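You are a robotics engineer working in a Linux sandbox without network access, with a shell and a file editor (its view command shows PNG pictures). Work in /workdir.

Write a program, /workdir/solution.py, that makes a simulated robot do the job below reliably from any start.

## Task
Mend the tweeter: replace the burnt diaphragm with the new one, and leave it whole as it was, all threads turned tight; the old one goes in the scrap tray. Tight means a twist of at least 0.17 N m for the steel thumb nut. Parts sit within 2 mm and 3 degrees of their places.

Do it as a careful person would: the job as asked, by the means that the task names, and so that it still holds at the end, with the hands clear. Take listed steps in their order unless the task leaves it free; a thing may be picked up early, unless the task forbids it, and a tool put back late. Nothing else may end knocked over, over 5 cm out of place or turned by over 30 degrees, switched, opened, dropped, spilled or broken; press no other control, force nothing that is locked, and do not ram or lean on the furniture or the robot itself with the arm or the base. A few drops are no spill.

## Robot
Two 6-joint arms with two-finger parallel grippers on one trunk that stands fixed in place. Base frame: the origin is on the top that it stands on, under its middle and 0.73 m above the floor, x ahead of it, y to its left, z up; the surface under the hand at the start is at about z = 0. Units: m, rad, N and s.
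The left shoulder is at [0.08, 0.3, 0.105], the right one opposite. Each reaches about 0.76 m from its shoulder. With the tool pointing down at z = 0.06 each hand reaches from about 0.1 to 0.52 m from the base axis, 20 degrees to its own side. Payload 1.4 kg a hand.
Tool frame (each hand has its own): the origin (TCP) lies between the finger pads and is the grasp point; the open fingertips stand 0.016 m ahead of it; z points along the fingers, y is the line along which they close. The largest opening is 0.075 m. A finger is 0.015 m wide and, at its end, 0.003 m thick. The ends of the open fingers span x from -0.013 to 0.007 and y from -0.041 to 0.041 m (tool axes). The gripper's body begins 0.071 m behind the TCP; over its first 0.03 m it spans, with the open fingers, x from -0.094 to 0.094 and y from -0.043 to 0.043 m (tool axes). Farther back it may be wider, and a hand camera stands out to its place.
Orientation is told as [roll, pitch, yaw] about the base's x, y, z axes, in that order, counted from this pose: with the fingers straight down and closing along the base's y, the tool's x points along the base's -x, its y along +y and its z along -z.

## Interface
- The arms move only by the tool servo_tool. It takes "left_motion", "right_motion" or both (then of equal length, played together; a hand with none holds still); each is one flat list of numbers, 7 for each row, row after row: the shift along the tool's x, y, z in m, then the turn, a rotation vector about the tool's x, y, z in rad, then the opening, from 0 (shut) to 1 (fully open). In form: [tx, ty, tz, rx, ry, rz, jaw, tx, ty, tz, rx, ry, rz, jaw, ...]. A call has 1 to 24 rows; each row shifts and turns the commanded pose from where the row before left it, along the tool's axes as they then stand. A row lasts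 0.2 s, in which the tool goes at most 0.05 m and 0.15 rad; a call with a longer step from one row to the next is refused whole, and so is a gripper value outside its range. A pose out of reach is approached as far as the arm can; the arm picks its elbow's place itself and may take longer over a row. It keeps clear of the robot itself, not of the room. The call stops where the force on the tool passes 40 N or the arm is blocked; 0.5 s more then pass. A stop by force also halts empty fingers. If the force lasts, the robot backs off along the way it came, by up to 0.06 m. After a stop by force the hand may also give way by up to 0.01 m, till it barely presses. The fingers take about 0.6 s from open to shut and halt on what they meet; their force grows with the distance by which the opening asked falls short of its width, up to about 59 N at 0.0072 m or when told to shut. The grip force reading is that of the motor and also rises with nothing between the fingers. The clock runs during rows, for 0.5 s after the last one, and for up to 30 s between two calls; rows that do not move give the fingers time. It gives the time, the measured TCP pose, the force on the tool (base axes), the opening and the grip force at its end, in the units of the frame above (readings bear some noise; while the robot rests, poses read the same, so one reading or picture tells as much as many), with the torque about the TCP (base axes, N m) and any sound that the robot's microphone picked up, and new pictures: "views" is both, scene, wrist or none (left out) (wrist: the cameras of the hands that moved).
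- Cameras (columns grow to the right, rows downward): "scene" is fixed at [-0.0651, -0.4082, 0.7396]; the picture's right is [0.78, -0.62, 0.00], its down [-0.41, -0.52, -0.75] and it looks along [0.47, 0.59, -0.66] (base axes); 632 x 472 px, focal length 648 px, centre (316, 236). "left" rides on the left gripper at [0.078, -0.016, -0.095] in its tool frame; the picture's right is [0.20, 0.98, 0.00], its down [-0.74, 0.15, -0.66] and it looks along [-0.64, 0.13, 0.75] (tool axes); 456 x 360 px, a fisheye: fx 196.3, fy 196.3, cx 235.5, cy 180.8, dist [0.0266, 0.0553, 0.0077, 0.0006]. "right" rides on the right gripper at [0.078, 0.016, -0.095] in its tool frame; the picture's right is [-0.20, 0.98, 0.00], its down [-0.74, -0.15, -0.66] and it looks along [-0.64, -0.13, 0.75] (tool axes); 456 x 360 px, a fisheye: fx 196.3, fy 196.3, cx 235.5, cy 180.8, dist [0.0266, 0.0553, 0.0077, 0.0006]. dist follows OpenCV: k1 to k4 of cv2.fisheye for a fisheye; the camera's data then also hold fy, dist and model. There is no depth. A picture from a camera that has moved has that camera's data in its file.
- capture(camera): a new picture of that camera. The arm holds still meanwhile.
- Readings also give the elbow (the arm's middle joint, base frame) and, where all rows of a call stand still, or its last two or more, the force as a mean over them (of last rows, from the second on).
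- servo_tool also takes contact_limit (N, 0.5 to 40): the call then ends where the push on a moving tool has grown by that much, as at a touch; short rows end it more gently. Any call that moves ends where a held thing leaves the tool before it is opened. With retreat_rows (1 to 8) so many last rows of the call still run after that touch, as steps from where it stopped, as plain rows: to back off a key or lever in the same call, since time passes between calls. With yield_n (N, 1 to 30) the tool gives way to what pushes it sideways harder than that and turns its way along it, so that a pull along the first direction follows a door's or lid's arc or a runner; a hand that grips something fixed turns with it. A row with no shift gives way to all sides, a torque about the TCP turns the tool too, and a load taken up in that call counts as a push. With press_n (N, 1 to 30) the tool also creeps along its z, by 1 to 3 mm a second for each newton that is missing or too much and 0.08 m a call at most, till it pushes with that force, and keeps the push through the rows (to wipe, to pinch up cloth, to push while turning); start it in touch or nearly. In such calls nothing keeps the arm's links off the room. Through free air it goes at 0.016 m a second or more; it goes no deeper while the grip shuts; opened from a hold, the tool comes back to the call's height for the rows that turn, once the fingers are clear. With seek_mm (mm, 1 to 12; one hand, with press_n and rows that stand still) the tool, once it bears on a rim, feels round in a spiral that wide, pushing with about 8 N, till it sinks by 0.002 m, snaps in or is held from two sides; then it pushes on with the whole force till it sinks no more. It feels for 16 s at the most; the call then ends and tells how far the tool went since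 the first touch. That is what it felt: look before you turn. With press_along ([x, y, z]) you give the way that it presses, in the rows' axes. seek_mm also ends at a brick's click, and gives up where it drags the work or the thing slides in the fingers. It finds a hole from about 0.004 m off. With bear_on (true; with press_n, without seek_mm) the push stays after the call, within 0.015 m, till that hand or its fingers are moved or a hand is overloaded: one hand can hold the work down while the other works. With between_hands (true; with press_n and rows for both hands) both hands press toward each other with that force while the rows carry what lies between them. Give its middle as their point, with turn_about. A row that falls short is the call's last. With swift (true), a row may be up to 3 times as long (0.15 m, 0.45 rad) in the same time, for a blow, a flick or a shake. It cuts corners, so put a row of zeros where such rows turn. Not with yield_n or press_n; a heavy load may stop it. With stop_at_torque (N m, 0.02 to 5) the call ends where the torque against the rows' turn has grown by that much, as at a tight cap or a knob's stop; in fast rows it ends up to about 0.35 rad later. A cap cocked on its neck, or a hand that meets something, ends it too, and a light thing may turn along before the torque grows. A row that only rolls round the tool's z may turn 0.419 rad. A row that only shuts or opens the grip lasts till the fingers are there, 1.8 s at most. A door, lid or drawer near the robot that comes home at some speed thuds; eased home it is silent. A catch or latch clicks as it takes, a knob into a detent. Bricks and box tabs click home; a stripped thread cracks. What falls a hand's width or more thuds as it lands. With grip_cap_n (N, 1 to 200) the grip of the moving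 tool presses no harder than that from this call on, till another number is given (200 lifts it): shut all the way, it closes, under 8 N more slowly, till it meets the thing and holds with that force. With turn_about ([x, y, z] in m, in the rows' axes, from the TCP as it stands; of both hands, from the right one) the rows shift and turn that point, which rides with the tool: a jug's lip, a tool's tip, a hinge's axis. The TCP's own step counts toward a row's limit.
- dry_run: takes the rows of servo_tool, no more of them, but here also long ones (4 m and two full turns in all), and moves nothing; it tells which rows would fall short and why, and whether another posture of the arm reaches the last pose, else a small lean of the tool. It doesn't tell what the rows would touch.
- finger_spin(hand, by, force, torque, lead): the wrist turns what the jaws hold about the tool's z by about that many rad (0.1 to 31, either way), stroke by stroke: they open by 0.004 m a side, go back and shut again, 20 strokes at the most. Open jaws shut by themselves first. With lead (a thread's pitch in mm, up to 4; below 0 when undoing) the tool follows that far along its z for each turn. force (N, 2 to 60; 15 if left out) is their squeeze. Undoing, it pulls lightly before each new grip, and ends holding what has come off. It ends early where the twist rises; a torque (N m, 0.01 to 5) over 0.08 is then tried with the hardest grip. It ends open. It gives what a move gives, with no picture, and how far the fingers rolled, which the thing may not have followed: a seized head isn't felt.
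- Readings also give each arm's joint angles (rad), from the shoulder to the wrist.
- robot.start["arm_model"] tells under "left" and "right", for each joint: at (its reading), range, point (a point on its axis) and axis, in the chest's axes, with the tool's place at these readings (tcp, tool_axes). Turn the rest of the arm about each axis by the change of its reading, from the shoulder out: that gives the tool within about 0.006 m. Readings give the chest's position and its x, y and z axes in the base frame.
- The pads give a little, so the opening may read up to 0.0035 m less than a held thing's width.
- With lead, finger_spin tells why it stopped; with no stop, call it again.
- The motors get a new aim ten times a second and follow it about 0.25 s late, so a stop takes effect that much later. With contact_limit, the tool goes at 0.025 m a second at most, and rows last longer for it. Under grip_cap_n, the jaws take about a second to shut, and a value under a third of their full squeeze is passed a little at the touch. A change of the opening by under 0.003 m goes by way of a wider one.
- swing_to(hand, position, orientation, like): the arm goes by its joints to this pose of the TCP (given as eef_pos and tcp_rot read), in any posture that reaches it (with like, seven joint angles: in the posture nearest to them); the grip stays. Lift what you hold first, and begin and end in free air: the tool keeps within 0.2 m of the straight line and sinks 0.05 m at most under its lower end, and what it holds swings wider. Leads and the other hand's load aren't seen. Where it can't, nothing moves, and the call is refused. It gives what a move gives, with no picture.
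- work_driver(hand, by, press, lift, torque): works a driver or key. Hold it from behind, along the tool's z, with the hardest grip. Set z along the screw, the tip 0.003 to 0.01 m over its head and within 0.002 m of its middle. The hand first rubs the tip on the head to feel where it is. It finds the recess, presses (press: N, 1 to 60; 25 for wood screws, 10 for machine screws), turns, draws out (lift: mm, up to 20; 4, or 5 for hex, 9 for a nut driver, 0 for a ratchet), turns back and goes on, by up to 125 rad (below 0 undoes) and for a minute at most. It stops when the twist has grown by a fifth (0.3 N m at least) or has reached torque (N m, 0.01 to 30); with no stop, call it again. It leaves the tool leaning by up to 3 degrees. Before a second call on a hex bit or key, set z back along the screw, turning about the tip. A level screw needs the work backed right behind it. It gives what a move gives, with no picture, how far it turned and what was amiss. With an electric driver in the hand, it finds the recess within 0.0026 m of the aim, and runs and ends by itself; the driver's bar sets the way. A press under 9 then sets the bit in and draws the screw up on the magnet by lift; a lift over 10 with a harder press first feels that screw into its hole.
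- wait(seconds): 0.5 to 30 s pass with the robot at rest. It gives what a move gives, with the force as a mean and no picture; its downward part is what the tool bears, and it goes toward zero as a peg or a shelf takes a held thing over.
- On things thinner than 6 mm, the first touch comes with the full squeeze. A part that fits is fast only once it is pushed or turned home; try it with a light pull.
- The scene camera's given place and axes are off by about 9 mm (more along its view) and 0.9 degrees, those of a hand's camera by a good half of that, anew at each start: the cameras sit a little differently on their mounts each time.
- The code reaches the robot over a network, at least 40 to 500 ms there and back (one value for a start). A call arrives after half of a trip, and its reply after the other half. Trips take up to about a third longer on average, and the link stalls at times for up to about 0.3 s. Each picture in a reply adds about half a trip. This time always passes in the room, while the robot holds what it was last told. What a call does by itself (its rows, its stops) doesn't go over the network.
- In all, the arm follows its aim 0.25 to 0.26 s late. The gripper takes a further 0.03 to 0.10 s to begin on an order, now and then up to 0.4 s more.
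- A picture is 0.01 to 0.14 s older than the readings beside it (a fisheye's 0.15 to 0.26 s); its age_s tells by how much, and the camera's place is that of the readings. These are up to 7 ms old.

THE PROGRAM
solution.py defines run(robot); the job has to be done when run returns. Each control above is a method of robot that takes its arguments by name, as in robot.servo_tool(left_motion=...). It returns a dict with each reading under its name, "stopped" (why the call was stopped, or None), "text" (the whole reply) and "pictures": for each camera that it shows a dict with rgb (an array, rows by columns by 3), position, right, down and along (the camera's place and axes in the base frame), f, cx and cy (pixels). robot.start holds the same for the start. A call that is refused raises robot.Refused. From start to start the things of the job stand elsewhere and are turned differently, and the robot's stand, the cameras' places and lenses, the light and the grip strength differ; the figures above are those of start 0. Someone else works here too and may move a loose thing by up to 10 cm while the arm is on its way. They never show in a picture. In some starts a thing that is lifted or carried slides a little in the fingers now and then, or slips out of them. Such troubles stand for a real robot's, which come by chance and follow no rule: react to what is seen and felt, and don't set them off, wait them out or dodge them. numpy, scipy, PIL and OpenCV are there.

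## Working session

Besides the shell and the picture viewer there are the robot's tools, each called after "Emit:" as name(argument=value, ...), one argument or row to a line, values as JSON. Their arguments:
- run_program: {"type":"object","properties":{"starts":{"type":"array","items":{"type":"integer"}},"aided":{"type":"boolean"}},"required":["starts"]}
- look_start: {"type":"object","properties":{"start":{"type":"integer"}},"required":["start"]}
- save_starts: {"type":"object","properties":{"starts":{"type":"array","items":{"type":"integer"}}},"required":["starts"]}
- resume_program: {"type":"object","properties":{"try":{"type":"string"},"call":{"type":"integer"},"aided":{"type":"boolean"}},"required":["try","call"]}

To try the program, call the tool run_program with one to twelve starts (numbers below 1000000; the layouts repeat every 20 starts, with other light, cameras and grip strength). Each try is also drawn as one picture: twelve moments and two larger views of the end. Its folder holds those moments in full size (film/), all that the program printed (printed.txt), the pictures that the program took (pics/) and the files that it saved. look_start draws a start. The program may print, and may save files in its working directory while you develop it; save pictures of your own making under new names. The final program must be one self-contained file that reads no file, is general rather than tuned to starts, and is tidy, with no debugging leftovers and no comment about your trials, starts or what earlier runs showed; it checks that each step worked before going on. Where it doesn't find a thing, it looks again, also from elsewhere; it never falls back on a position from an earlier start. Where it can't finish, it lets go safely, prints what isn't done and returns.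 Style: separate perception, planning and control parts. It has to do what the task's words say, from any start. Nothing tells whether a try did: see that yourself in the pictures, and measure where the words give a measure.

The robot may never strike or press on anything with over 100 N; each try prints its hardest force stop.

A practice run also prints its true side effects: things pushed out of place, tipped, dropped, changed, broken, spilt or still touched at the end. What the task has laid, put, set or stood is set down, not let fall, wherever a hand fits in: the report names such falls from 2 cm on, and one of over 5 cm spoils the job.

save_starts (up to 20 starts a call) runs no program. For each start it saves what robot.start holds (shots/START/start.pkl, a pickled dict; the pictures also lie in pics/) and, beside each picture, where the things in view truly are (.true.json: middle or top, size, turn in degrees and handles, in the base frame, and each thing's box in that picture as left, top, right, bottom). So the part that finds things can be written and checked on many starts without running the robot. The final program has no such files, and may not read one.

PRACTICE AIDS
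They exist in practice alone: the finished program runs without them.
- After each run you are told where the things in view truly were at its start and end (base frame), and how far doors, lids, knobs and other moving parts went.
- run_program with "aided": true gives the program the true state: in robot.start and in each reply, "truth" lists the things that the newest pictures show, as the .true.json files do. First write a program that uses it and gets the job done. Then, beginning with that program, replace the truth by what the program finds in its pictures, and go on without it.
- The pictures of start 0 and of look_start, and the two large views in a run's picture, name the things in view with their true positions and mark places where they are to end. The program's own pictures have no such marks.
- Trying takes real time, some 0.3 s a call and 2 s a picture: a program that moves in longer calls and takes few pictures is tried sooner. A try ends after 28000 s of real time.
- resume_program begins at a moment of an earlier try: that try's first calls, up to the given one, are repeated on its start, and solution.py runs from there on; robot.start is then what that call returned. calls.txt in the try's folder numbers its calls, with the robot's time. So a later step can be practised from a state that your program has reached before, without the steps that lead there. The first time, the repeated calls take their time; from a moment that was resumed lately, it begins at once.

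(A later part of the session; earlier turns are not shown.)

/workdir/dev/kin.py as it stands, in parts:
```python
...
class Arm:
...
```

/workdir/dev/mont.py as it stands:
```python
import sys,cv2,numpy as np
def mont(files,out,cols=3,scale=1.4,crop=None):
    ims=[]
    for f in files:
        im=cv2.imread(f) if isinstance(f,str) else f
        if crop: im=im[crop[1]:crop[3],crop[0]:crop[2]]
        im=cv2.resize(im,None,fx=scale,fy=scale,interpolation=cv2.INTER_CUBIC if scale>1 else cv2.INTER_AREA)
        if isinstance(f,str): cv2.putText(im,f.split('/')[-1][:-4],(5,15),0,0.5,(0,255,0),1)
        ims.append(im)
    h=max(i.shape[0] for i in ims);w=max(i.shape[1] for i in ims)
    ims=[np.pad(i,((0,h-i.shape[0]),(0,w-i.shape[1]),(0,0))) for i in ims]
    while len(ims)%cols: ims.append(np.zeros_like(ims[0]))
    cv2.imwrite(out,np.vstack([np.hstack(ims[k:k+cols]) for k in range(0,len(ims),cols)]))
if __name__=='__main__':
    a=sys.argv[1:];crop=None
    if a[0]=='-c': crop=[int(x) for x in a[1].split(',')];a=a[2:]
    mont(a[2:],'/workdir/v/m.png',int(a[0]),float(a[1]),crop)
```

View /workdir/v/m.png

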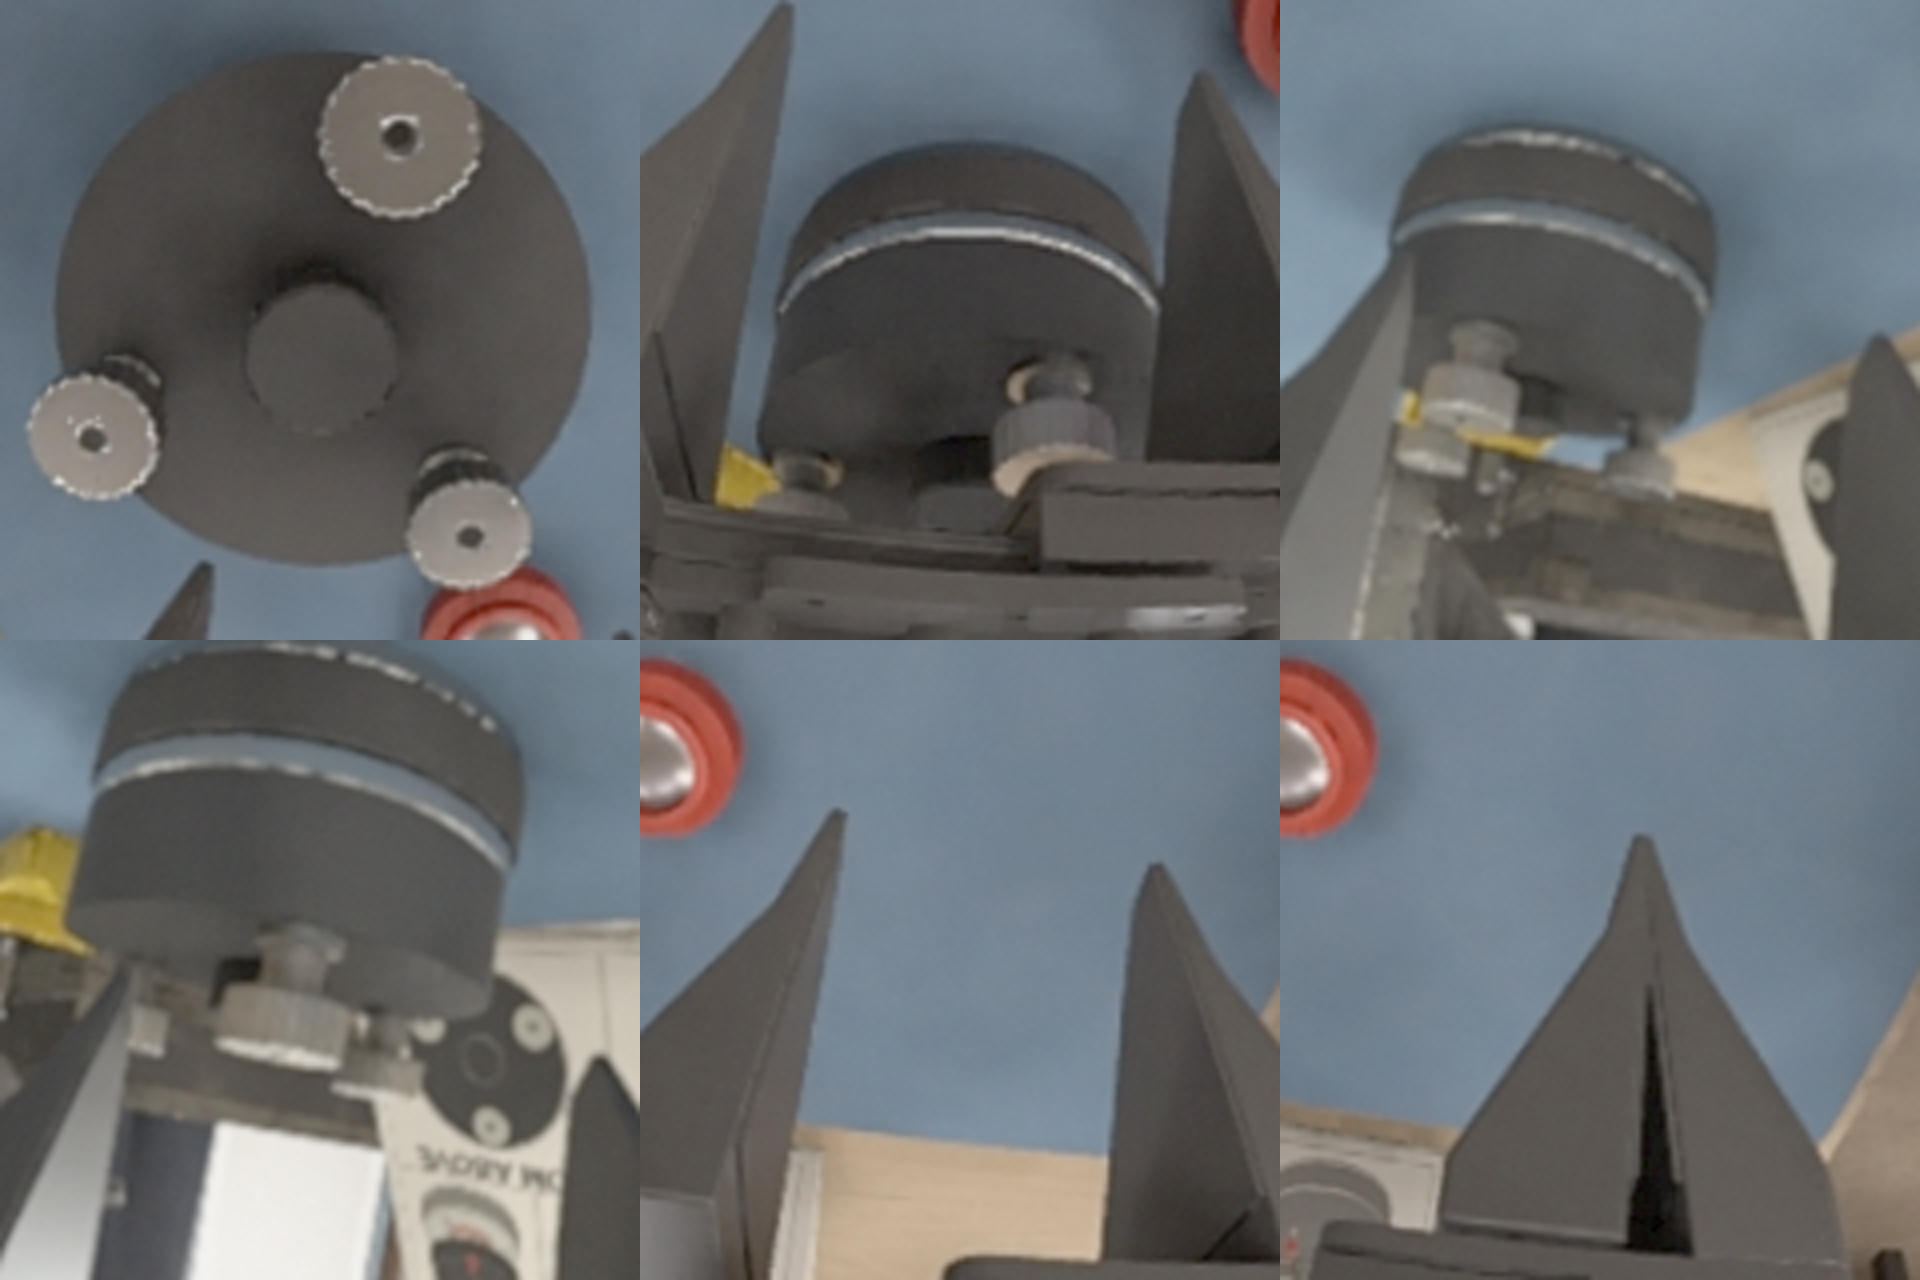

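```bash
cd /workdir; cat > dev/vis0.py <<'E'
import numpy as np, cv2, pickle
from scipy.spatial.transform import Rotation as Ro
from scipy.ndimage import map_coordinates, gaussian_filter1d
from scipy.optimize import least_squares
np.set_printoptions(precision=4,suppress=True,linewidth=170)
def ex(v): return cv2.Rodrigues(np.asarray(v,float))[0]
def lg(R): return Ro.from_matrix(R).as_rotvec()
class View:
    def __init__(s,pic):
        s.rgb=pic['rgb'].astype(np.float32);s.f=pic['f'];s.c=np.array([pic['cx'],pic['cy']]);s.k=pic.get('dist')
        R=np.c_[pic['right'],pic['down'],pic['along']];u,_,v=np.linalg.svd(R);s.R0=u@v;s.p0=np.array(pic['position'])
        s.R=s.R0.copy();s.p=s.p0.copy()
        r,g,b=np.moveaxis(s.rgb,2,0)
        s.ch={'blue':b-r,'lum':(r+g+b)/3,'red':r-g}
        s.ratio=(b-r)/(b+r+10)
    def pc(s,X):
        r=np.hypot(X[...,0],X[...,1])+1e-12
        if s.k is None: return X[...,:2]/X[...,2:]*s.f+s.c
        t=np.arctan2(r,X[...,2]);t2=t*t;k=s.k
        td=t*(1+t2*(k[0]+t2*(k[1]+t2*(k[2]+t2*k[3]))))
        return X[...,:2]*(s.f*td/r)[...,None]+s.c
    def proj(s,P,R=None,p=None):
        return s.pc((P-(s.p if p is None else p))@(s.R if R is None else R))
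    def rayc(s,uv):
        d=(np.asarray(uv,float)-s.c)/s.f;td=np.linalg.norm(d,axis=-1)+1e-12
        if s.k is None: t=np.arctan(td)
        else:
            T=np.linspace(0,1.6,2000);t2=T*T;k=s.k
            t=np.interp(td,T*(1+t2*(k[0]+t2*(k[1]+t2*(k[2]+t2*k[3])))),T)
        return np.concatenate([d*(np.sin(t)/td)[...,None],np.cos(t)[...,None]],-1)
    def onz(s,uv,z):
        d=s.rayc(uv)@s.R.T;return s.p+d*((z-s.p[2])/d[...,2])[...,None]
    def samp(s,im,uv): return map_coordinates(im,[uv[...,1],uv[...,0]],order=1,mode='nearest')
    def inside(s,uv,m=3):
        h,w=s.rgb.shape[:2]
        return (uv[:,0]>m)&(uv[:,0]<w-1-m)&(uv[:,1]>m)&(uv[:,1]<h-1-m)&(np.linalg.norm(uv-s.c,axis=1)<228)
def circle(c,r,n=72):
    a=np.arange(n)*2*np.pi/n;N=np.c_[np.cos(a),np.sin(a),0*a]
    return np.array(c)+r*N,N
def hits(p,P,cyls):
    "does ray p->P pass any upright cylinder (x,y,r,z0,z1)"
    d=P-p;out=np.zeros(len(P),bool)
    for x,y,r,z0,z1 in cyls:
        t0=(z0-p[2])/d[:,2];t1=(z1-p[2])/d[:,2];lo=np.minimum(t0,t1);hi=np.maximum(t0,t1)
        o=np.array([x,y])-p[:2];t=np.clip((d[:,:2]@o)/(d[:,:2]**2).sum(1),lo,hi)
        out|=(np.linalg.norm(d[:,:2]*t[:,None]-o,axis=1)<r)&(t>0)
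    return out
def normals(v,P,N):
    T=np.cross([0,0,1.],N);uv=v.proj(P);t=v.proj(P+T*1e-4)-uv;o=v.proj(P+N*1e-4)-uv
    n=np.c_[t[:,1],-t[:,0]];n/=np.linalg.norm(n,axis=1)[:,None]+1e-12
    return uv,n*np.sign((n*o).sum(1))[:,None]
def search(v,uv,n,w,sign,thr):
    "blue edge along n; sign=+1: blue outside"
    s=np.arange(-w-3,w+3.01,0.5);Q=uv[:,None]+n[:,None]*s[None,:,None]
    pr=v.samp(v.ch['blue'],Q)*sign;ra=v.samp(v.ratio,Q)
    g=gaussian_filter1d(pr,1.6,axis=1,order=1)*2
    bl=np.roll(ra,-5*sign,1)>thr;nb=np.roll(ra,5*sign,1)<thr*0.8
    sc=np.where(bl&nb,g,0);sc[:,:6]=0;sc[:,-6:]=0
    i=np.clip(sc.argmax(1),1,len(s)-2);k=np.arange(len(uv))
    a,b,c=g[k,i-1],g[k,i],g[k,i+1]
    ok=(sc[k,i]>3)&(b>=a)&(b>=c)
    d=s[i]+0.5*np.clip(0.5*(a-c)/(a-2*b+c-1e-9),-1,1)
    return uv+n*d[:,None],ok
def fingermask(uv):
    m=np.zeros((360,456),np.uint8)
    for poly in ([(190,140),(180,140),(160,175),(95,228),(100,360),(370,360),(365,255),(335,215),(296,160),(282,160),(270,265),(178,265),(196,160)],):
        cv2.fillPoly(m,[np.array(poly)],1)
    i=np.clip(uv.round().astype(int),0,[455,359]);return m[i[:,1],i[:,0]]>0
def board(c,hx,hy,z=0.011):
    P=[];N=[];id=[]
    for j,(nx,ny) in enumerate(((1,0),(-1,0),(0,1),(0,-1))):
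        t=np.arange(-(hy if nx else hx)+0.04,(hy if nx else hx)-0.039,0.008)
        for u in t: P.append([c[0]+(nx*hx if nx else u),c[1]+(ny*hy if ny else u),z]);N.append([nx,ny,0]);id.append(j)
    return np.array(P),np.array(N,float),np.array(id)
E
cat > dev/study1.py <<'E'
import sys;sys.path.insert(0,'/workdir/dev')
from vis0 import *
from mont import mont
C=np.array([0.367,0.065])
def model(dia):
    cyl=[(*C,0.056,0.017,0.039),(*C,0.054,0.039,0.076),(*dia,0.028,0.011,0.023)]
    nuts=[C+0.043*np.array([np.cos(a),np.sin(a)]) for a in (0,2.0944,-2.0944)]
    cyl+=[(*n,0.0125,0.076,0.101) for n in nuts]
    P,N,I=board((0.357,0.065),0.165,0.37);S=-np.ones(len(P));P=[P];N=[N];I=[I];S=[S]
    for j,(c,r) in enumerate([((*C,0.017),0.056),((*C,0.039),0.056),((*C,0.076),0.054),((*dia,0.011),0.028),((*dia,0.023),0.028)]):
        p,n=circle(c,r,90 if r>0.04 else 45);P.append(p);N.append(n);I.append(np.full(len(p),4+j));S.append(np.ones(len(p)))
    return np.vstack(P),np.vstack(N),np.concatenate(I),np.concatenate(S).astype(int),cyl
def fit(v,M,ws=(22,14,8,4,2.5,2)):
    P,N,I,S,cyl=M
    thr=0.5*np.median(v.ratio[v.ratio>0.12])
    for w in ws:
        uv,n=normals(v,P,N)
        vis=v.inside(uv)&~hits(v.p,P+N*0.0004,cyl)&~fingermask(uv)&(((P-v.p)@v.R)[:,2]>0.02)
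        m=np.zeros_like(uv);ok=np.zeros(len(uv),bool)
        for sg in (1,-1):
            k=vis&(S==sg)
            if k.any(): m[k],ok[k]=search(v,uv[k],n[k],w,sg,thr)
        ok&=~fingermask(m)
        def res(x):
            R=ex(x[3:])@v.R;p=v.p+x[:3]
            return np.r_[((v.proj(P[ok],R,p)-m[ok])*n[ok]).sum(1),(p-v.p0)/0.05,lg(R@v.R0.T)/0.2]
        r=least_squares(res,np.zeros(6),loss='cauchy',f_scale=max(w/5,0.4),x_scale=[.01]*3+[.05]*3)
        v.R=ex(r.x[3:])@v.R;v.p=v.p+r.x[:3]
    v.obs=(ok,m,n);v.res=r.fun[:-6];v.cov=np.linalg.inv(r.jac.T@r.jac)*0.25
def draw(v,M):
    im=cv2.resize(v.rgb[:,:,::-1].astype(np.uint8),None,fx=2,fy=2,interpolation=cv2.INTER_CUBIC);ok,m,n=v.obs
    for q,e in zip(v.proj(M[0][ok]),v.res): cv2.circle(im,tuple((q*2+0.5).round().astype(int)),1,(0,255,0) if abs(e)<0.7 else (0,0,255),-1)
    return im
def load(run):
    L=pickle.load(open(f'/workdir/runs/{run}/log.pkl','rb'));out=[];last=None
    for t,r in L:
        if t=='cap':
            v=View(r['pictures']['left']);v.rd=last;out.append(v)
        else: last=r
    dia=[t for t in L[0][1]['truth'] if t['name']=='new diaphragm'][0]['centre'][:2]
    return out,dia,L[0][1]
if __name__=='__main__':
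    A={}
    for run in ('003_start0','003_start1','003_start5'):
        V,dia,st=load(run);M=model(dia);V=V[:25]
        for i,v in enumerate(V):
            fit(v,M)
            if run[-1]=='0' or i%4==0: print(i,v.obs[0].sum(),'%.2f'%np.median(abs(v.res)),'dp',((v.p-v.p0)*1000).round(1),'dr',np.degrees(lg(v.R@v.R0.T)).round(2),'sd',(np.sqrt(np.diag(v.cov))*np.r_[[1000]*3,[57]*3]).round(2))
        I=np.concatenate([M[2][v.obs[0]] for v in V]);e=np.concatenate([v.res for v in V])
        print([(j,round(float(np.median(e[I==j])),2),int((I==j).sum())) for j in range(9)])
        if run[-1]=='0': mont([draw(V[i],M) for i in (1,3,6,11,14,17)],'/workdir/v/m.png',3,0.72)
E
python3 dev/study1.py
```

```text
0 215 0.17 dp [-2.5 -1.4 13.9] dr [ 0.33  3.1  -0.41] sd [0.58 0.72 0.4  0.12 0.12 0.11]
1 217 0.24 dp [-4.2 -2.2  7.6] dr [ 1.94  1.92 -0.38] sd [0.49 0.56 0.41 0.09 0.11 0.1 ]
2 206 0.19 dp [ 0.2 -4.6  1.2] dr [2.72 1.98 0.24] sd [0.32 0.35 0.33 0.08 0.08 0.08]
3 175 0.24 dp [10.5 -3.2  6. ] dr [ 1.28  4.09 -0.7 ] sd [0.3  0.52 0.22 0.08 0.06 0.08]
4 218 0.27 dp [-0.7 -1.9  5.2] dr [2.52 1.97 0.16] sd [0.36 0.35 0.34 0.07 0.09 0.08]
5 232 0.24 dp [ 0.9  6.6 14.8] dr [ 2.45  2.99 -0.87] sd [0.49 0.31 0.39 0.06 0.11 0.05]
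6 162 0.17 dp [ 5.6 11.5 13.9] dr [ 2.44  2.88 -0.77] sd [0.55 0.44 0.23 0.11 0.1  0.07]
7 233 0.16 dp [13.4 11.6  7.4] dr [ 2.53  3.11 -0.87] sd [0.39 0.25 0.22 0.05 0.08 0.04]
8 192 0.15 dp [12.7 12.1  8. ] dr [ 2.44  2.91 -0.78] sd [0.53 0.29 0.34 0.06 0.11 0.05]
9 127 0.07 dp [ 7.4 12.1 11.4] dr [ 3.04  1.91 -0.76] sd [0.56 0.28 0.17 0.06 0.1  0.05]
10 203 0.20 dp [-1.8 13.   5.5] dr [ 1.93  1.05 -1.96] sd [0.29 0.37 0.34 0.07 0.08 0.08]
11 176 0.11 dp [ 7.9 -0.6  6.9] dr [ 1.69  3.45 -0.79] sd [0.46 0.29 0.2  0.06 0.08 0.05]
12 227 0.19 dp [-5.9  4.6  1.1] dr [ 2.95  1.94 -0.49] sd [0.36 0.47 0.44 0.07 0.09 0.09]
13 222 0.09 dp [-2.6  0.9 15.6] dr [ 1.15  3.24 -0.98] sd [0.51 0.42 0.45 0.06 0.11 0.04]
14 152 0.15 dp [-0.2  2.8 14.8] dr [ 0.99  3.75 -0.8 ] sd [0.74 0.51 0.98 0.11 0.27 0.04]
15 97 0.13 dp [ 2.2  9.9 12. ] dr [2.45 2.62 0.05] sd [0.43 0.71 0.49 0.16 0.1  0.12]
16 176 0.11 dp [ 1.8  7.8 14.9] dr [ 2.62  2.9  -0.8 ] sd [0.41 0.28 0.45 0.05 0.12 0.03]
17 173 0.10 dp [-0.7  6.1 11.5] dr [ 0.38  3.43 -0.96] sd [0.49 0.28 0.4  0.06 0.12 0.03]
18 165 0.21 dp [ 2.3  6.8 10.5] dr [-0.11  3.3  -1.01] sd [0.47 0.26 0.23 0.06 0.11 0.05]
19 173 0.12 dp [ 5.4 10.2 11. ] dr [ 0.89  3.61 -0.65] sd [0.4  0.28 0.23 0.05 0.08 0.05]
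20 194 0.09 dp [ 6.3  9.4 11.4] dr [ 0.84  3.35 -0.85] sd [0.49 0.32 0.28 0.05 0.09 0.04]
21 225 0.16 dp [-2.5 13.1  3.8] dr [ 0.65  3.16 -0.48] sd [0.35 0.22 0.24 0.05 0.07 0.05]
22 168 0.21 dp [-5.6 12.7 -2.3] dr [ 1.05  2.84 -0.49] sd [0.35 0.27 0.29 0.06 0.06 0.09]
23 171 0.20 dp [-4.9 10.9 -5.4] dr [ 1.7   2.63 -1.14] sd [0.26 0.13 0.34 0.05 0.07 0.07]
24 238 0.26 dp [-2.9 -2.1 14.7] dr [-0.18  3.32 -0.7 ] sd [0.41 0.61 0.33 0.09 0.09 0.09]
[(0, 0.04, 1086), (1, 0.05, 962), (2, -0.05, 257), (3, -0.13, 109), (4, 0.01, 668), (5, -0.36, 196), (6, -0.42, 410), (7, -0.18, 413), (8, -0.25, 636)]
0 192 0.21 dp [-0.1 -1.8 -8.1] dr [ 0.4  -0.98  0.99] sd [0.47 0.69 0.45 0.11 0.11 0.09]
4 199 0.16 dp [  1.1   2.  -12.6] dr [ 0.56 -1.25  0.77] sd [0.3  0.28 0.28 0.05 0.08 0.06]
8 137 0.06 dp [-0.9 -3.2 -4.1] dr [0.42 0.09 0.32] sd [0.62 0.25 0.32 0.06 0.12 0.05]
12 222 0.12 dp [  2.1   1.6 -11.9] dr [ 0.46 -1.16  0.63] sd [0.3  0.32 0.32 0.05 0.07 0.06]
16 127 0.06 dp [ 0.7 -2.7 -7.4] dr [ 0.34 -0.33  0.42] sd [0.31 0.4  0.36 0.05 0.1  0.03]
20 157 0.09 dp [ 2.8 -4.7 -4.9] dr [0.   0.03 0.35] sd [0.35 0.22 0.21 0.05 0.07 0.04]
24 186 0.30 dp [ 0.3 -3.5 -7.6] dr [ 0.33 -0.66  0.98] sd [0.49 0.64 0.55 0.09 0.12 0.09]
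[(0, 0.03, 1009), (1, 0.02, 809), (2, 0.27, 229), (3, -0.18, 100), (4, 0.02, 645), (5, -0.39, 179), (6, -0.12, 429), (7, 0.02, 229), (8, -0.13, 255)]
0 179 0.19 dp [ 5.7 -8.7 -4.2] dr [2.72 0.91 1.76] sd [0.72 0.95 0.49 0.14 0.14 0.14]
4 185 0.27 dp [ 10.5  -4.  -13.4] dr [ 4.21 -0.23  2.05] sd [0.34 0.29 0.28 0.07 0.09 0.06]
8 130 0.08 dp [-2.5 -2.3 -0.8] dr [3.04 0.65 0.85] sd [0.64 0.27 0.32 0.07 0.12 0.05]
12 223 0.19 dp [  9.8  -2.3 -13.2] dr [ 3.73 -0.7   1.73] sd [0.32 0.38 0.33 0.06 0.08 0.08]
16 165 0.09 dp [ 3.5 -5.6 -5.4] dr [ 3.26 -0.47  1.04] sd [0.44 0.29 0.47 0.05 0.13 0.03]
20 181 0.09 dp [ 1.1 -7.5  1.8] dr [2.15 1.14 0.84] sd [0.33 0.26 0.21 0.05 0.07 0.04]
24 130 0.17 dp [ 8.9 -7.2 -1.5] dr [1.97 1.86 1.15] sd [0.4  0.67 0.36 0.1  0.09 0.08]
[(0, 0.08, 953), (1, 0.03, 797), (2, 0.01, 247), (3, -0.15, 106), (4, -0.01, 610), (5, -0.24, 176), (6, -0.13, 452), (7, 0.16, 391), (8, -0.68, 445)]
```

View /workdir/v/m.png

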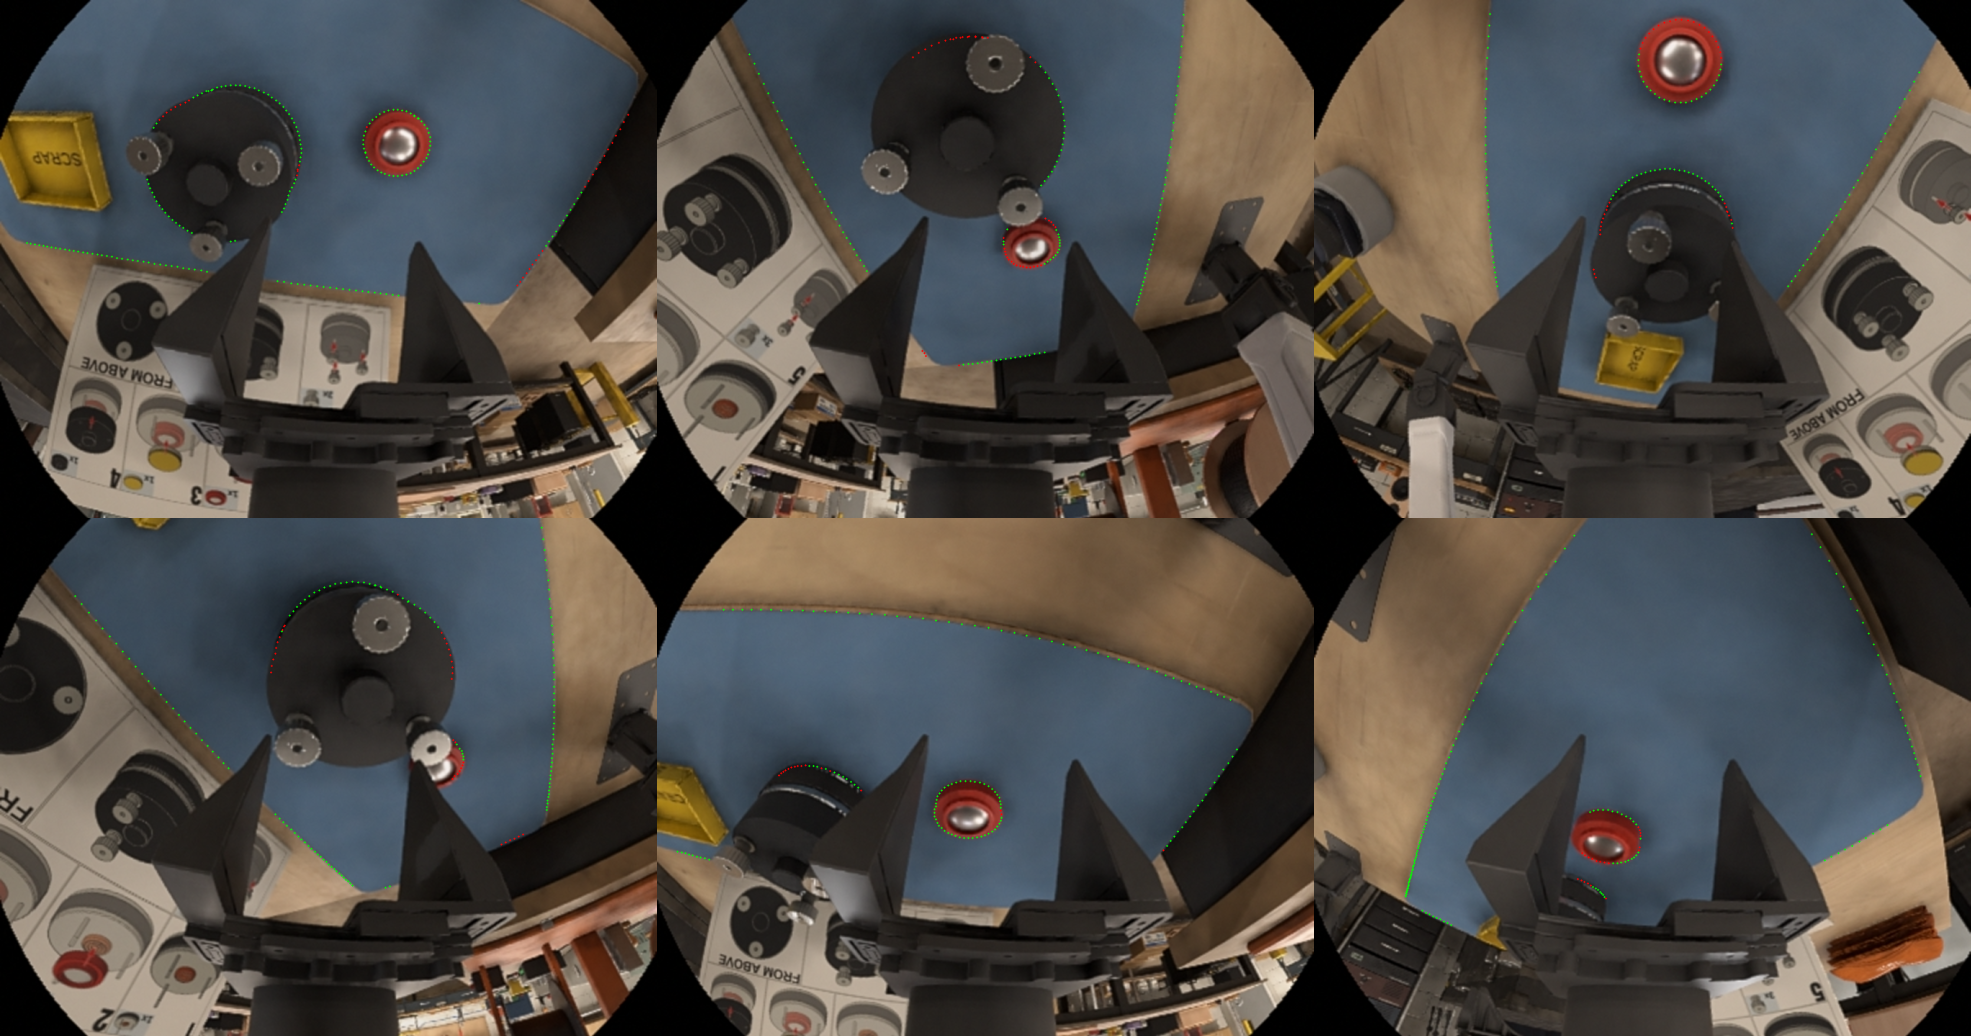

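```bash
cd /workdir; cat > dev/study2.py <<'E'
import sys;sys.path.insert(0,'/workdir/dev')
from study1 import *
from kin import Arm,rot
from scipy.sparse import lil_matrix
runs=('003_start0','003_start1','003_start5')
D=[]
for run in runs:
    V,dia,st=load(run);M=model(dia);V=V[:25]
    for v in V: fit(v,M)
    D.append((V,M,st))
# geometry: 4 board offsets, 5 radii, z of 3 circles, per-run diaphragm shift, per-run f scale
def geo(M,g,k):
    P,N,I=M[0].copy(),M[1],M[2]
    P+=N*g[:9][I][:,None];P[:,2]+=np.r_[0,0,0,0,g[9],g[10],0,g[11],g[12]][I]
    P[I>=7,:2]+=g[13+2*k:15+2*k];return P
allv=[(k,v) for k,d in enumerate(D) for v in d[0]]
NG=25
def res(x):
    g=x[:NG];o=[];Ps=[geo(D[k][1],g,k) for k in range(3)]
    for j,(k,v) in enumerate(allv):
        y=x[NG+6*j:NG+6*j+6];ok,m,n=v.obs
        uv=v.proj(Ps[k][ok],ex(y[3:])@v.R,v.p+y[:3]);uv=v.c+(uv-v.c)*(1+g[19+k]*10)
        o.append(((uv-m[ok])*n[ok]).sum(1)+g[22+k]*1000*D[k][1][3][ok])
    return np.concatenate(o+[g/0.002])
cnt=[v.obs[0].sum() for k,v in allv];S=lil_matrix((sum(cnt)+NG,NG+6*len(allv)));S[:,:NG]=1;a=0
for j,c in enumerate(cnt): S[a:a+c,NG+6*j:NG+6*j+6]=1;a+=c
x=np.zeros(S.shape[1])
from scipy.optimize._numdiff import approx_derivative
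import scipy.sparse as sp, scipy.sparse.linalg as sl
for it in range(8):
    r=res(x);J=approx_derivative(res,x,method='2-point',abs_step=1e-6,sparsity=S);w=1/(1+(r/0.3)**2);w[-NG:]=1
    x-=sl.spsolve((J.T@sp.diags(w)@J).tocsc(),J.T@(w*r))
print('geo mm',(x[:NG]*1000).round(2),np.median(abs(res(x))))
for j,(k,v) in enumerate(allv):
    y=x[NG+6*j:NG+6*j+6];v.R=ex(y[3:])@v.R;v.p=v.p+y[:3]
pickle.dump([[(v.R,v.p,v.R0,v.p0,v.rd,v.cov) for v in d[0]]+[d[2]['arm_model']['left']] for d in D],open('/workdir/dev/poses.pkl','wb'))
E
python3 dev/study2.py
cat > dev/study3.py <<'E'
import sys;sys.path.insert(0,'/workdir/dev')
from vis0 import *
from kin import Arm,rot
D=pickle.load(open('/workdir/dev/poses.pkl','rb'))
def axes(a,q):
    R=np.eye(3);t=np.zeros(3);o=[]
    for i in a.idx:
        ax=a.ax[i]/np.linalg.norm(a.ax[i]);o.append((R@ax,R@a.pt[i]+t))
        Ri=ex(ax*(q[i]-a.at[i]));t=t+R@(a.pt[i]-Ri@a.pt[i]);R=R@Ri
    return o,R@a.tcp+t
for d in D:
    a=Arm(d[-1]);d=d[:-1]
    AX=[axes(a,np.array(r[4]['left_joint angles'])) for r in d]
    print('fk err',np.abs([AX[i][1]-d[i][4]['left_eef_pos'] for i in range(len(d))]).max(0))
    def grav(ax):
        pts=[ax[2][1]*.5+ax[1][1]*.5,ax[2][1]*.5+ax[3][1]*.5,ax[4][1],ax[5][1]];m=[1.4,1.0,0.5,1.0];first=[1,2,3,5]
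        return np.array([sum(mm*np.cross(p-o,[0,0,-9.8])@w for p,mm,f in zip(pts,m,first) if f>=j) for j,(w,o) in enumerate(ax)])
    G=[grav(A[0]) for A in AX]
    Q=np.array([r[4]['left_joint angles'] for r in d])[:,a.idx]
    for mode in ('off','grav','base','scale','all'):
        def res(x,raw=False):
            o=[]
            for (R,p,R0,p0,rd,cov),(ax,_),g,q in zip(d,AX,G,Q):
                dq=x[:6]+(x[12:18]*g*0.1 if mode in('grav','all') else 0)+(x[24:30]*(q-Q.mean(0)) if mode in('scale','all') else 0)
                P=p0+R0@x[6:9];W=R0@ex(x[9:12])
                for (w,c),e in list(zip(ax,dq))[::-1]:
                    E=ex(w*e);P=c+E@(P-c);W=E@W
                if mode in('base','all'): E=ex(x[21:24]);P=E@P+x[18:21];W=E@W
                # error at the tcp
                t=R0.T@(np.array(rd['left_eef_pos'])-p0)
                o.append(np.r_[(P+W@t-p-R@t)*1000,np.degrees(lg(W@R.T))*4])
            if raw: return np.array(o)
            return np.r_[np.ravel(o),x/0.05]
        r=least_squares(res,np.zeros(30));e=res(r.x,True)
        print(mode,'rms mm',e[:,:3].std(0).round(2),'deg',(e[:,3:].std(0)/4).round(2),'off',np.degrees(r.x[:6]).round(1),'cam',(r.x[6:9]*1000).round(1),np.degrees(r.x[9:12]).round(2))
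        if mode!='off':print('     ',r.x[12:18].round(3),r.x[18:24].round(4),r.x[24:].round(3))
    print((e[:,:6]*[1,1,1,.25,.25,.25]).round(1).T)
E
python3 dev/study3.py
```

```text
geo mm [-2.76 -2.37 -1.71 -1.07  0.49  0.81  0.87 -0.44 -0.04  0.28 -1.37 -0.15 -0.11 -0.21  0.43 -0.23  0.88  0.18  0.68 -0.05 -0.02  0.03  0.14  0.15  0.12] 0.08057955085573457
fk err [0.0005 0.0005 0.0005]
off rms mm [1.19 3.19 2.9 ] deg [0.18 0.26 0.16] off [-1.   2.5 -2.2  3.1  0.1 -2.5] cam [ -4.    1.5 -10.2] [ 0.17  0.37 -0.65]
grav rms mm [1.12 3.11 1.23] deg [0.28 0.28 0.16] off [-1.1  4.1 -6.3  3.8  0.  -2.4] cam [-4.1 -0.6 -8.3] [ 0.08  0.27 -0.41]
      [-0.    -0.03   0.109  0.015 -0.058  0.   ] [0. 0. 0. 0. 0. 0.] [0. 0. 0. 0. 0. 0.]
base rms mm [0.48 0.66 0.48] deg [0.12 0.11 0.13] off [-0.2  0.4 -0.   3.7 -0.3 -0.6] cam [ -2.2   0.8 -10.2] [ 0.05 -0.14  0.23]
      [ 0. -0.  0. -0.  0.  0.] [ 0.0154  0.001  -0.0062  0.001  -0.0086 -0.0016] [0. 0. 0. 0. 0. 0.]
scale rms mm [1.28 1.75 1.1 ] deg [0.25 0.31 0.38] off [-1.   2.9 -2.2  3.   0.1 -1.9] cam [ -2.7   2.1 -11.3] [ 0.06  0.   -0.13]
      [ 0. -0. -0.  0.  0. -0.] [-0.  0. -0. -0. -0. -0.] [-0.026 -0.025  0.005  0.012  0.008 -0.   ]
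all rms mm [0.38 0.64 0.36] deg [0.08 0.1  0.12] off [-0.2  0.2 -1.   4.1 -0.3 -0.7] cam [-2.4 -0.4 -9. ] [ 0.03 -0.09  0.21]
      [0.    0.007 0.019 0.039 0.003 0.   ] [ 0.0158  0.0011 -0.0062  0.0003 -0.0109 -0.0016] [-0.001  0.001  0.003 -0.001 -0.007 -0.   ]
[[ 0.   0.  -0.   0.5 -0.3 -0.3  0.   0.2 -0.4  0.   0.6 -0.8  0.8 -0.1 -0.4 -0.5 -0.7  0.2  0.2 -0.1 -0.1  0.2  0.4  0.3 -0. ]
 [-0.8  1.  -0.3  0.8 -0.8 -0.9  0.2  0.2 -0.1 -0.1  0.7 -0.  -1.   0.2 -0.5 -0.3  0.   0.4  0.5 -0.7  0.3 -0.8 -0.2  1.7  0.4]
 [-0.1 -0.2  1.1  0.  -0.  -0.3 -0.2  0.3 -0.   0.1 -0.   0.4 -0.3 -0.8  0.2 -0.3 -0.5  0.4  0.1 -0.2  0.4  0.1 -0.1  0.1 -0.2]
 [-0.   0.  -0.1  0.   0.  -0.  -0.  -0.1 -0.1 -0.1  0.1  0.1  0.  -0.1  0.1  0.2  0.1 -0.   0.   0.  -0.1 -0.  -0.1 -0.   0.1]
 [-0.1  0.1 -0.1 -0.1  0.1 -0.  -0.1 -0.1 -0.  -0.   0.2  0.1 -0.2 -0.1 -0.   0.   0.  -0.1  0.1  0.1  0.3 -0.2  0.1  0.  -0.1]
 [-0.2  0.1 -0.1  0.  -0.1 -0.1 -0.1  0.1  0.   0.   0.2 -0.1 -0.   0.2 -0.1 -0.1 -0.1  0.1  0.  -0.2  0.1 -0.2 -0.   0.2  0.2]]
fk err [0.0004 0.0004 0.0008]
off rms mm [0.74 0.86 0.63] deg [0.13 0.12 0.13] off [-0.1  0.1  0.7 -0.4  0.1  0.2] cam [ 1.  -0.   6.6] [-0.17 -0.03 -0.11]
grav rms mm [0.63 0.85 0.61] deg [0.13 0.12 0.13] off [-0.1 -0.2 -0.2 -0.3  0.1  0.3] cam [ 1.3 -0.4  7.1] [-0.15 -0.1  -0.03]
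      [-0.     0.005  0.023  0.032 -0.004  0.   ] [0. 0. 0. 0. 0. 0.] [0. 0. 0. 0. 0. 0.]
base rms mm [0.46 0.7  0.45] deg [0.09 0.11 0.14] off [-0.   0.3  0.6 -0.1 -0.2  0.2] cam [0.6 0.3 6.3] [-0.15  0.09 -0.18]
      [-0. -0. -0.  0.  0. -0.] [ 0.0027  0.0018 -0.0034  0.0025 -0.0097 -0.0004] [0. 0. 0. 0. 0. 0.]
scale rms mm [0.75 0.71 0.64] deg [0.13 0.11 0.12] off [-0.1  0.1  0.9 -0.6  0.1  0.2] cam [1.1 0.5 6. ] [-0.15 -0.02 -0.13]
      [-0.  0.  0.  0.  0.  0.] [-0.  0. -0.  0.  0.  0.] [-0.005 -0.001 -0.003 -0.002  0.    -0.   ]
all rms mm [0.42 0.64 0.38] deg [0.06 0.11 0.12] off [ 0.   0.6 -0.1 -0.2 -0.2  0.3] cam [ 0.6 -0.3  7. ] [-0.15  0.11 -0.19]
      [-0.    -0.005  0.021  0.039 -0.003 -0.   ] [ 0.0027  0.002  -0.0023  0.0015 -0.0107 -0.0009] [-0.003  0.009  0.002  0.003 -0.006 -0.   ]
[[ 0.1 -0.2 -0.5  0.   0.   0.6  0.2 -0.3  0.   0.3  0.9 -0.3  0.1 -0.3 -0.8  0.  -0.2  0.1  0.3 -0.8 -0.3  0.3  0.8  0.1 -0.2]
 [-0.6 -0.7 -0.3  1.2 -0.3 -0.5 -0.1 -0.6 -0.2  0.4  1.4 -0.  -0.3  0.  -0.5  0.1  0.2  0.6  0.6 -1.2  0.7  1.4 -0.4 -0.5 -0.1]
 [-0.3 -0.2  0.7  0.2  0.4 -0.4  0.1 -0.1 -0.4  0.2  0.   0.4  0.2 -0.9  0.6  0.3  0.1  0.2  0.1 -0.5 -0.1 -0.5 -0.6  0.1  0.2]
 [-0.   0.1 -0.   0.  -0.   0.  -0.  -0.1 -0.1  0.   0.1 -0.1  0.   0.   0.   0.1  0.1 -0.1 -0.   0.   0.  -0.  -0.  -0.1  0.1]
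 [-0.1  0.   0.  -0.1  0.1  0.1  0.  -0.1 -0.  -0.1 -0.   0.1 -0.1 -0.2  0.2  0.   0.  -0.1  0.2 -0.1  0.2 -0.2  0.1  0.1 -0.1]
 [-0.2 -0.1 -0.2  0.1 -0.1 -0.  -0.1 -0.   0.2  0.   0.2 -0.1 -0.   0.1  0.  -0.   0.   0.1  0.1 -0.1  0.1 -0.  -0.1 -0.2  0.2]]
fk err [0.0006 0.0005 0.0007]
off rms mm [1.03 2.84 2.38] deg [0.26 0.19 0.16] off [-0.1  2.2 -1.6  2.2  2.1  0.4] cam [-4.5  1.6  7.7] [-0.57  0.33 -0.37]
grav rms mm [1.03 2.79 1.24] deg [0.3  0.26 0.17] off [-0.2  3.2 -4.9  2.7  2.   0.8] cam [-3.9  0.3  9. ] [-0.64  0.02  0.08]
      [-0.    -0.02   0.091 -0.01  -0.058  0.   ] [0. 0. 0. 0. 0. 0.] [0. 0. 0. 0. 0. 0.]
base rms mm [0.39 0.76 0.48] deg [0.13 0.12 0.14] off [0.1 0.8 0.6 2.4 1.4 0.8] cam [-4.7  1.2  7.6] [-0.69  0.47 -0.3 ]
      [ 0.  0.  0.  0. -0. -0.] [ 0.0128 -0.0001 -0.0051  0.0026 -0.0174 -0.0049] [0. 0. 0. 0. 0. 0.]
scale rms mm [0.91 1.55 1.16] deg [0.29 0.27 0.33] off [-0.1  2.5 -1.5  1.9  2.   0.6] cam [-4.2  2.7  6.2] [-0.66  0.28 -0.26]
      [ 0. -0. -0.  0. -0.  0.] [-0.  0.  0.  0.  0. -0.] [-0.024 -0.016  0.006  0.014  0.006  0.   ]
all rms mm [0.39 0.72 0.31] deg [0.09 0.12 0.13] off [ 0.1  0.4 -0.3  2.5  1.4  0.8] cam [-4.8  0.3  8.7] [-0.71  0.5  -0.33]
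      [-0.     0.012  0.024  0.034 -0.002  0.   ] [ 0.0129  0.0002 -0.0041  0.0013 -0.0194 -0.0054] [-0.003 -0.002  0.003  0.002 -0.009 -0.   ]
[[ 0.3 -0.1 -0.2  0.2 -0.4  0.2 -0.3 -0.3  0.6 -0.3  0.9  0.2  0.4 -0.3 -0.2 -0.4 -0.1  0.3  0.4 -0.6 -0.3  0.3  0.4 -0.1 -0.6]
 [-1.  -0.2 -0.7  0.7 -0.3 -0.8 -0.9 -0.8  0.9 -0.4  1.4  0.5 -0.3  0.2 -0.4  0.1  0.3  0.4  0.3 -1.2  0.5  1.2 -0.5 -0.3  1.1]
 [-0.  -0.3  0.2  0.1  0.2  0.  -0.  -0.2 -0.5 -0.   0.5  0.1  0.1 -0.7  0.5  0.2 -0.   0.3  0.2  0.3  0.1 -0.3 -0.4  0.2 -0.7]
 [ 0.   0.1 -0.1 -0.   0.   0.1 -0.1 -0.1 -0.1 -0.   0.2 -0.  -0.1 -0.   0.2  0.1  0.1 -0.1 -0.   0.1  0.  -0.  -0.1 -0.1  0. ]
 [-0.1  0.   0.1 -0.2  0.1  0.1 -0.1  0.   0.  -0.1  0.3 -0.1 -0.1 -0.1  0.  -0.   0.2 -0.  -0.  -0.   0.2 -0.2  0.1  0.1 -0.2]
 [-0.2 -0.1 -0.2  0.1 -0.2 -0.  -0.1 -0.   0.2 -0.1  0.3  0.2 -0.1  0.2 -0.1 -0.1 -0.   0.1  0.  -0.2  0.1  0.  -0.   0.   0. ]]
```

```bash
cd /workdir; cat > dev/study4.py <<'E'
import sys;sys.path.insert(0,'/workdir/dev')
from study1 import *
from kin import rot
import matplotlib
E
python3 -c "import matplotlib; print(matplotlib.__version__)"; cat > dev/study4.py <<'E'
import sys;sys.path.insert(0,'/workdir/dev')
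from study1 import *
from kin import rot
cam={'003_start0':([-2.4,-0.4,-9],[0.03,-0.09,0.21]),'003_start1':([0.6,-0.3,7],[-0.15,0.11,-0.19]),'003_start5':([-4.8,0.3,8.7],[-0.71,0.5,-0.33])}
for run in cam:
    V,dia,st=load(run)
    m=st['arm_model']['left'];Rt=np.array(m['tool_axes']).T;pt=np.array(m['tcp'])+[0,0,0.105];v=View(st['pictures']['left'])
    Rm=Rt.T@v.R0;pm=Rt.T@(v.p0-pt);print(run,'mount',pm,Rm.T.round(4).tolist(),v.f,v.c,v.k)
    pm=pm+Rm@np.array(cam[run][0])/1000;Rm=Rm@ex(np.radians(cam[run][1]))
    for v in V[24:28]:
        o=v.rd['left_opening'];v.R=Rm;v.p=pm;out=[]
        for sg in (-1,1):
            u0,v0=v.proj(np.array([0,sg*o/2,0.016]))
            rows=[]
            for r in range(int(v0)-15,int(v0)+45):
                us=np.arange(int(u0)-(40 if sg<0 else 14),int(u0)+(14 if sg<0 else 40));b=v.ch['blue'][r,us];bg=np.percentile(v.ch['blue'][int(v0)-12:int(v0)-5,us],50);lv=(bg-4)/2
                k=np.where(b<lv)[0]
                if len(k)>0 and k[0]>0 and k[-1]<len(us)-1:
                    a,c=k[0],k[-1];rows.append((r,us[a]-(lv-b[a])/(b[a-1]-b[a]),us[c]+(lv-b[c])/(b[c+1]-b[c])))
            rows=np.array(rows)
            if len(rows)<22: continue
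            r0=rows[0,0];k=(rows[:,0]>r0+3)&(rows[:,0]<r0+19)
            A=np.polyfit(rows[k,0],rows[k,1],1);B=np.polyfit(rows[k,0],rows[k,2],1);ra=(B[1]-A[1])/(A[0]-B[0])
            def ony(uv,y):
                d=v.rayc(np.array(uv))@Rm.T;return pm+d*(y-pm[1])/d[1]
            def onz(uv): return v.onz(np.array(uv),0.016)
            out.append((sg,(onz([np.polyval(A,ra),ra])*1000-[0,sg*o*500,0]).round(1),(onz([(rows[0,1]+rows[0,2])/2,r0-0.3])*1000-[0,sg*o*500,0]).round(1)))
            if o>0.07 and run[-1]=='0': print(rows[::4].round(1).tolist())
        print(o,out)
E
python3 dev/study4.py
python3 - <<'E'
import pickle,cv2,numpy as np,sys
sys.path.insert(0,'/workdir/dev')
from mont import mont
g=lambda im:(255*(im[:,:,::-1]/255.)**0.55).astype(np.uint8)
P=lambda i:pickle.load(open(f'/workdir/shots/{i}/start.pkl','rb'))['pictures']['scene']['rgb']
mont([g(P(0)[80:220,210:350]),g(P(3)[190:330,450:590]),g(P(5)[60:200,200:340])],'/workdir/v/m.png',3,4)
E
```

```text
003_start0 mount [ 0.078  -0.0155 -0.0954] [[0.2042, 0.9789, -0.0003], [-0.7394, 0.154, -0.6554], [-0.6415, 0.134, 0.7553]] 196.3 [235.5 180.8] [0.0266 0.0553 0.0077 0.0006]
0.0751 []
0.056 [(-1, array([11.3,  0.7, 16. ]), array([-2.1, -2.9, 16. ])), (1, array([10.3, -0.4, 16. ]), array([ 4.8,  2.8, 16. ]))]
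0.038 [(-1, array([15. , -0.1, 16. ]), array([ 4.3, -1.5, 16. ])), (1, array([12.1, -0.8, 16. ]), array([ 4.8,  2.6, 16. ]))]
0.0191 [(-1, array([18.1, -0.3, 16. ]), array([ 4.5, -1.2, 16. ])), (1, array([10.9, -0.2, 16. ]), array([ 4.6,  2.4, 16. ]))]
003_start1 mount [ 0.0782 -0.0162 -0.0954] [[0.203, 0.9792, -0.0001], [-0.7373, 0.1528, -0.6581], [-0.6444, 0.1336, 0.7529]] 196.3 [235.5 180.8] [0.0266 0.0553 0.0077 0.0006]
0.075 [(-1, array([ 8.5, -0.4, 16. ]), array([ 3.4, -2.7, 16. ]))]
0.056 [(-1, array([10.2,  0.2, 16. ]), array([ 2.9, -2. , 16. ]))]
0.0382 [(-1, array([10.7, -0.1, 16. ]), array([ 3.1, -1.8, 16. ]))]
0.019 []
003_start5 mount [ 0.0783 -0.0156 -0.0953] [[0.2031, 0.9792, 0.001], [-0.7382, 0.1538, -0.6568], [-0.6432, 0.1327, 0.7541]] 196.3 [235.5 180.8] [0.0266 0.0553 0.0077 0.0006]
0.0751 [(-1, array([ 9.4, -0.3, 16. ]), array([ 4.1, -2.4, 16. ]))]
0.0563 [(-1, array([10.3, -0.2, 16. ]), array([ 3.6, -2.1, 16. ]))]
0.0379 [(-1, array([12.9, -0.5, 16. ]), array([ 3.9, -1.9, 16. ])), (1, array([ 9.2,  0.1, 16. ]), array([ 4.6,  2.7, 16. ]))]
0.0185 [(-1, array([15.5, -1.1, 16. ]), array([ 4.4, -1.8, 16. ])), (1, array([ 9.4,  0.6, 16. ]), array([ 4.7,  2.5, 16. ]))]Traceback (most recent call last):
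  File "<string>", line 1, in <module>
    import matplotlib; print(matplotlib.__version__)
    ^^^^^^^^^^^^^^^^^
ModuleNotFoundError: No module named 'matplotlib'
```

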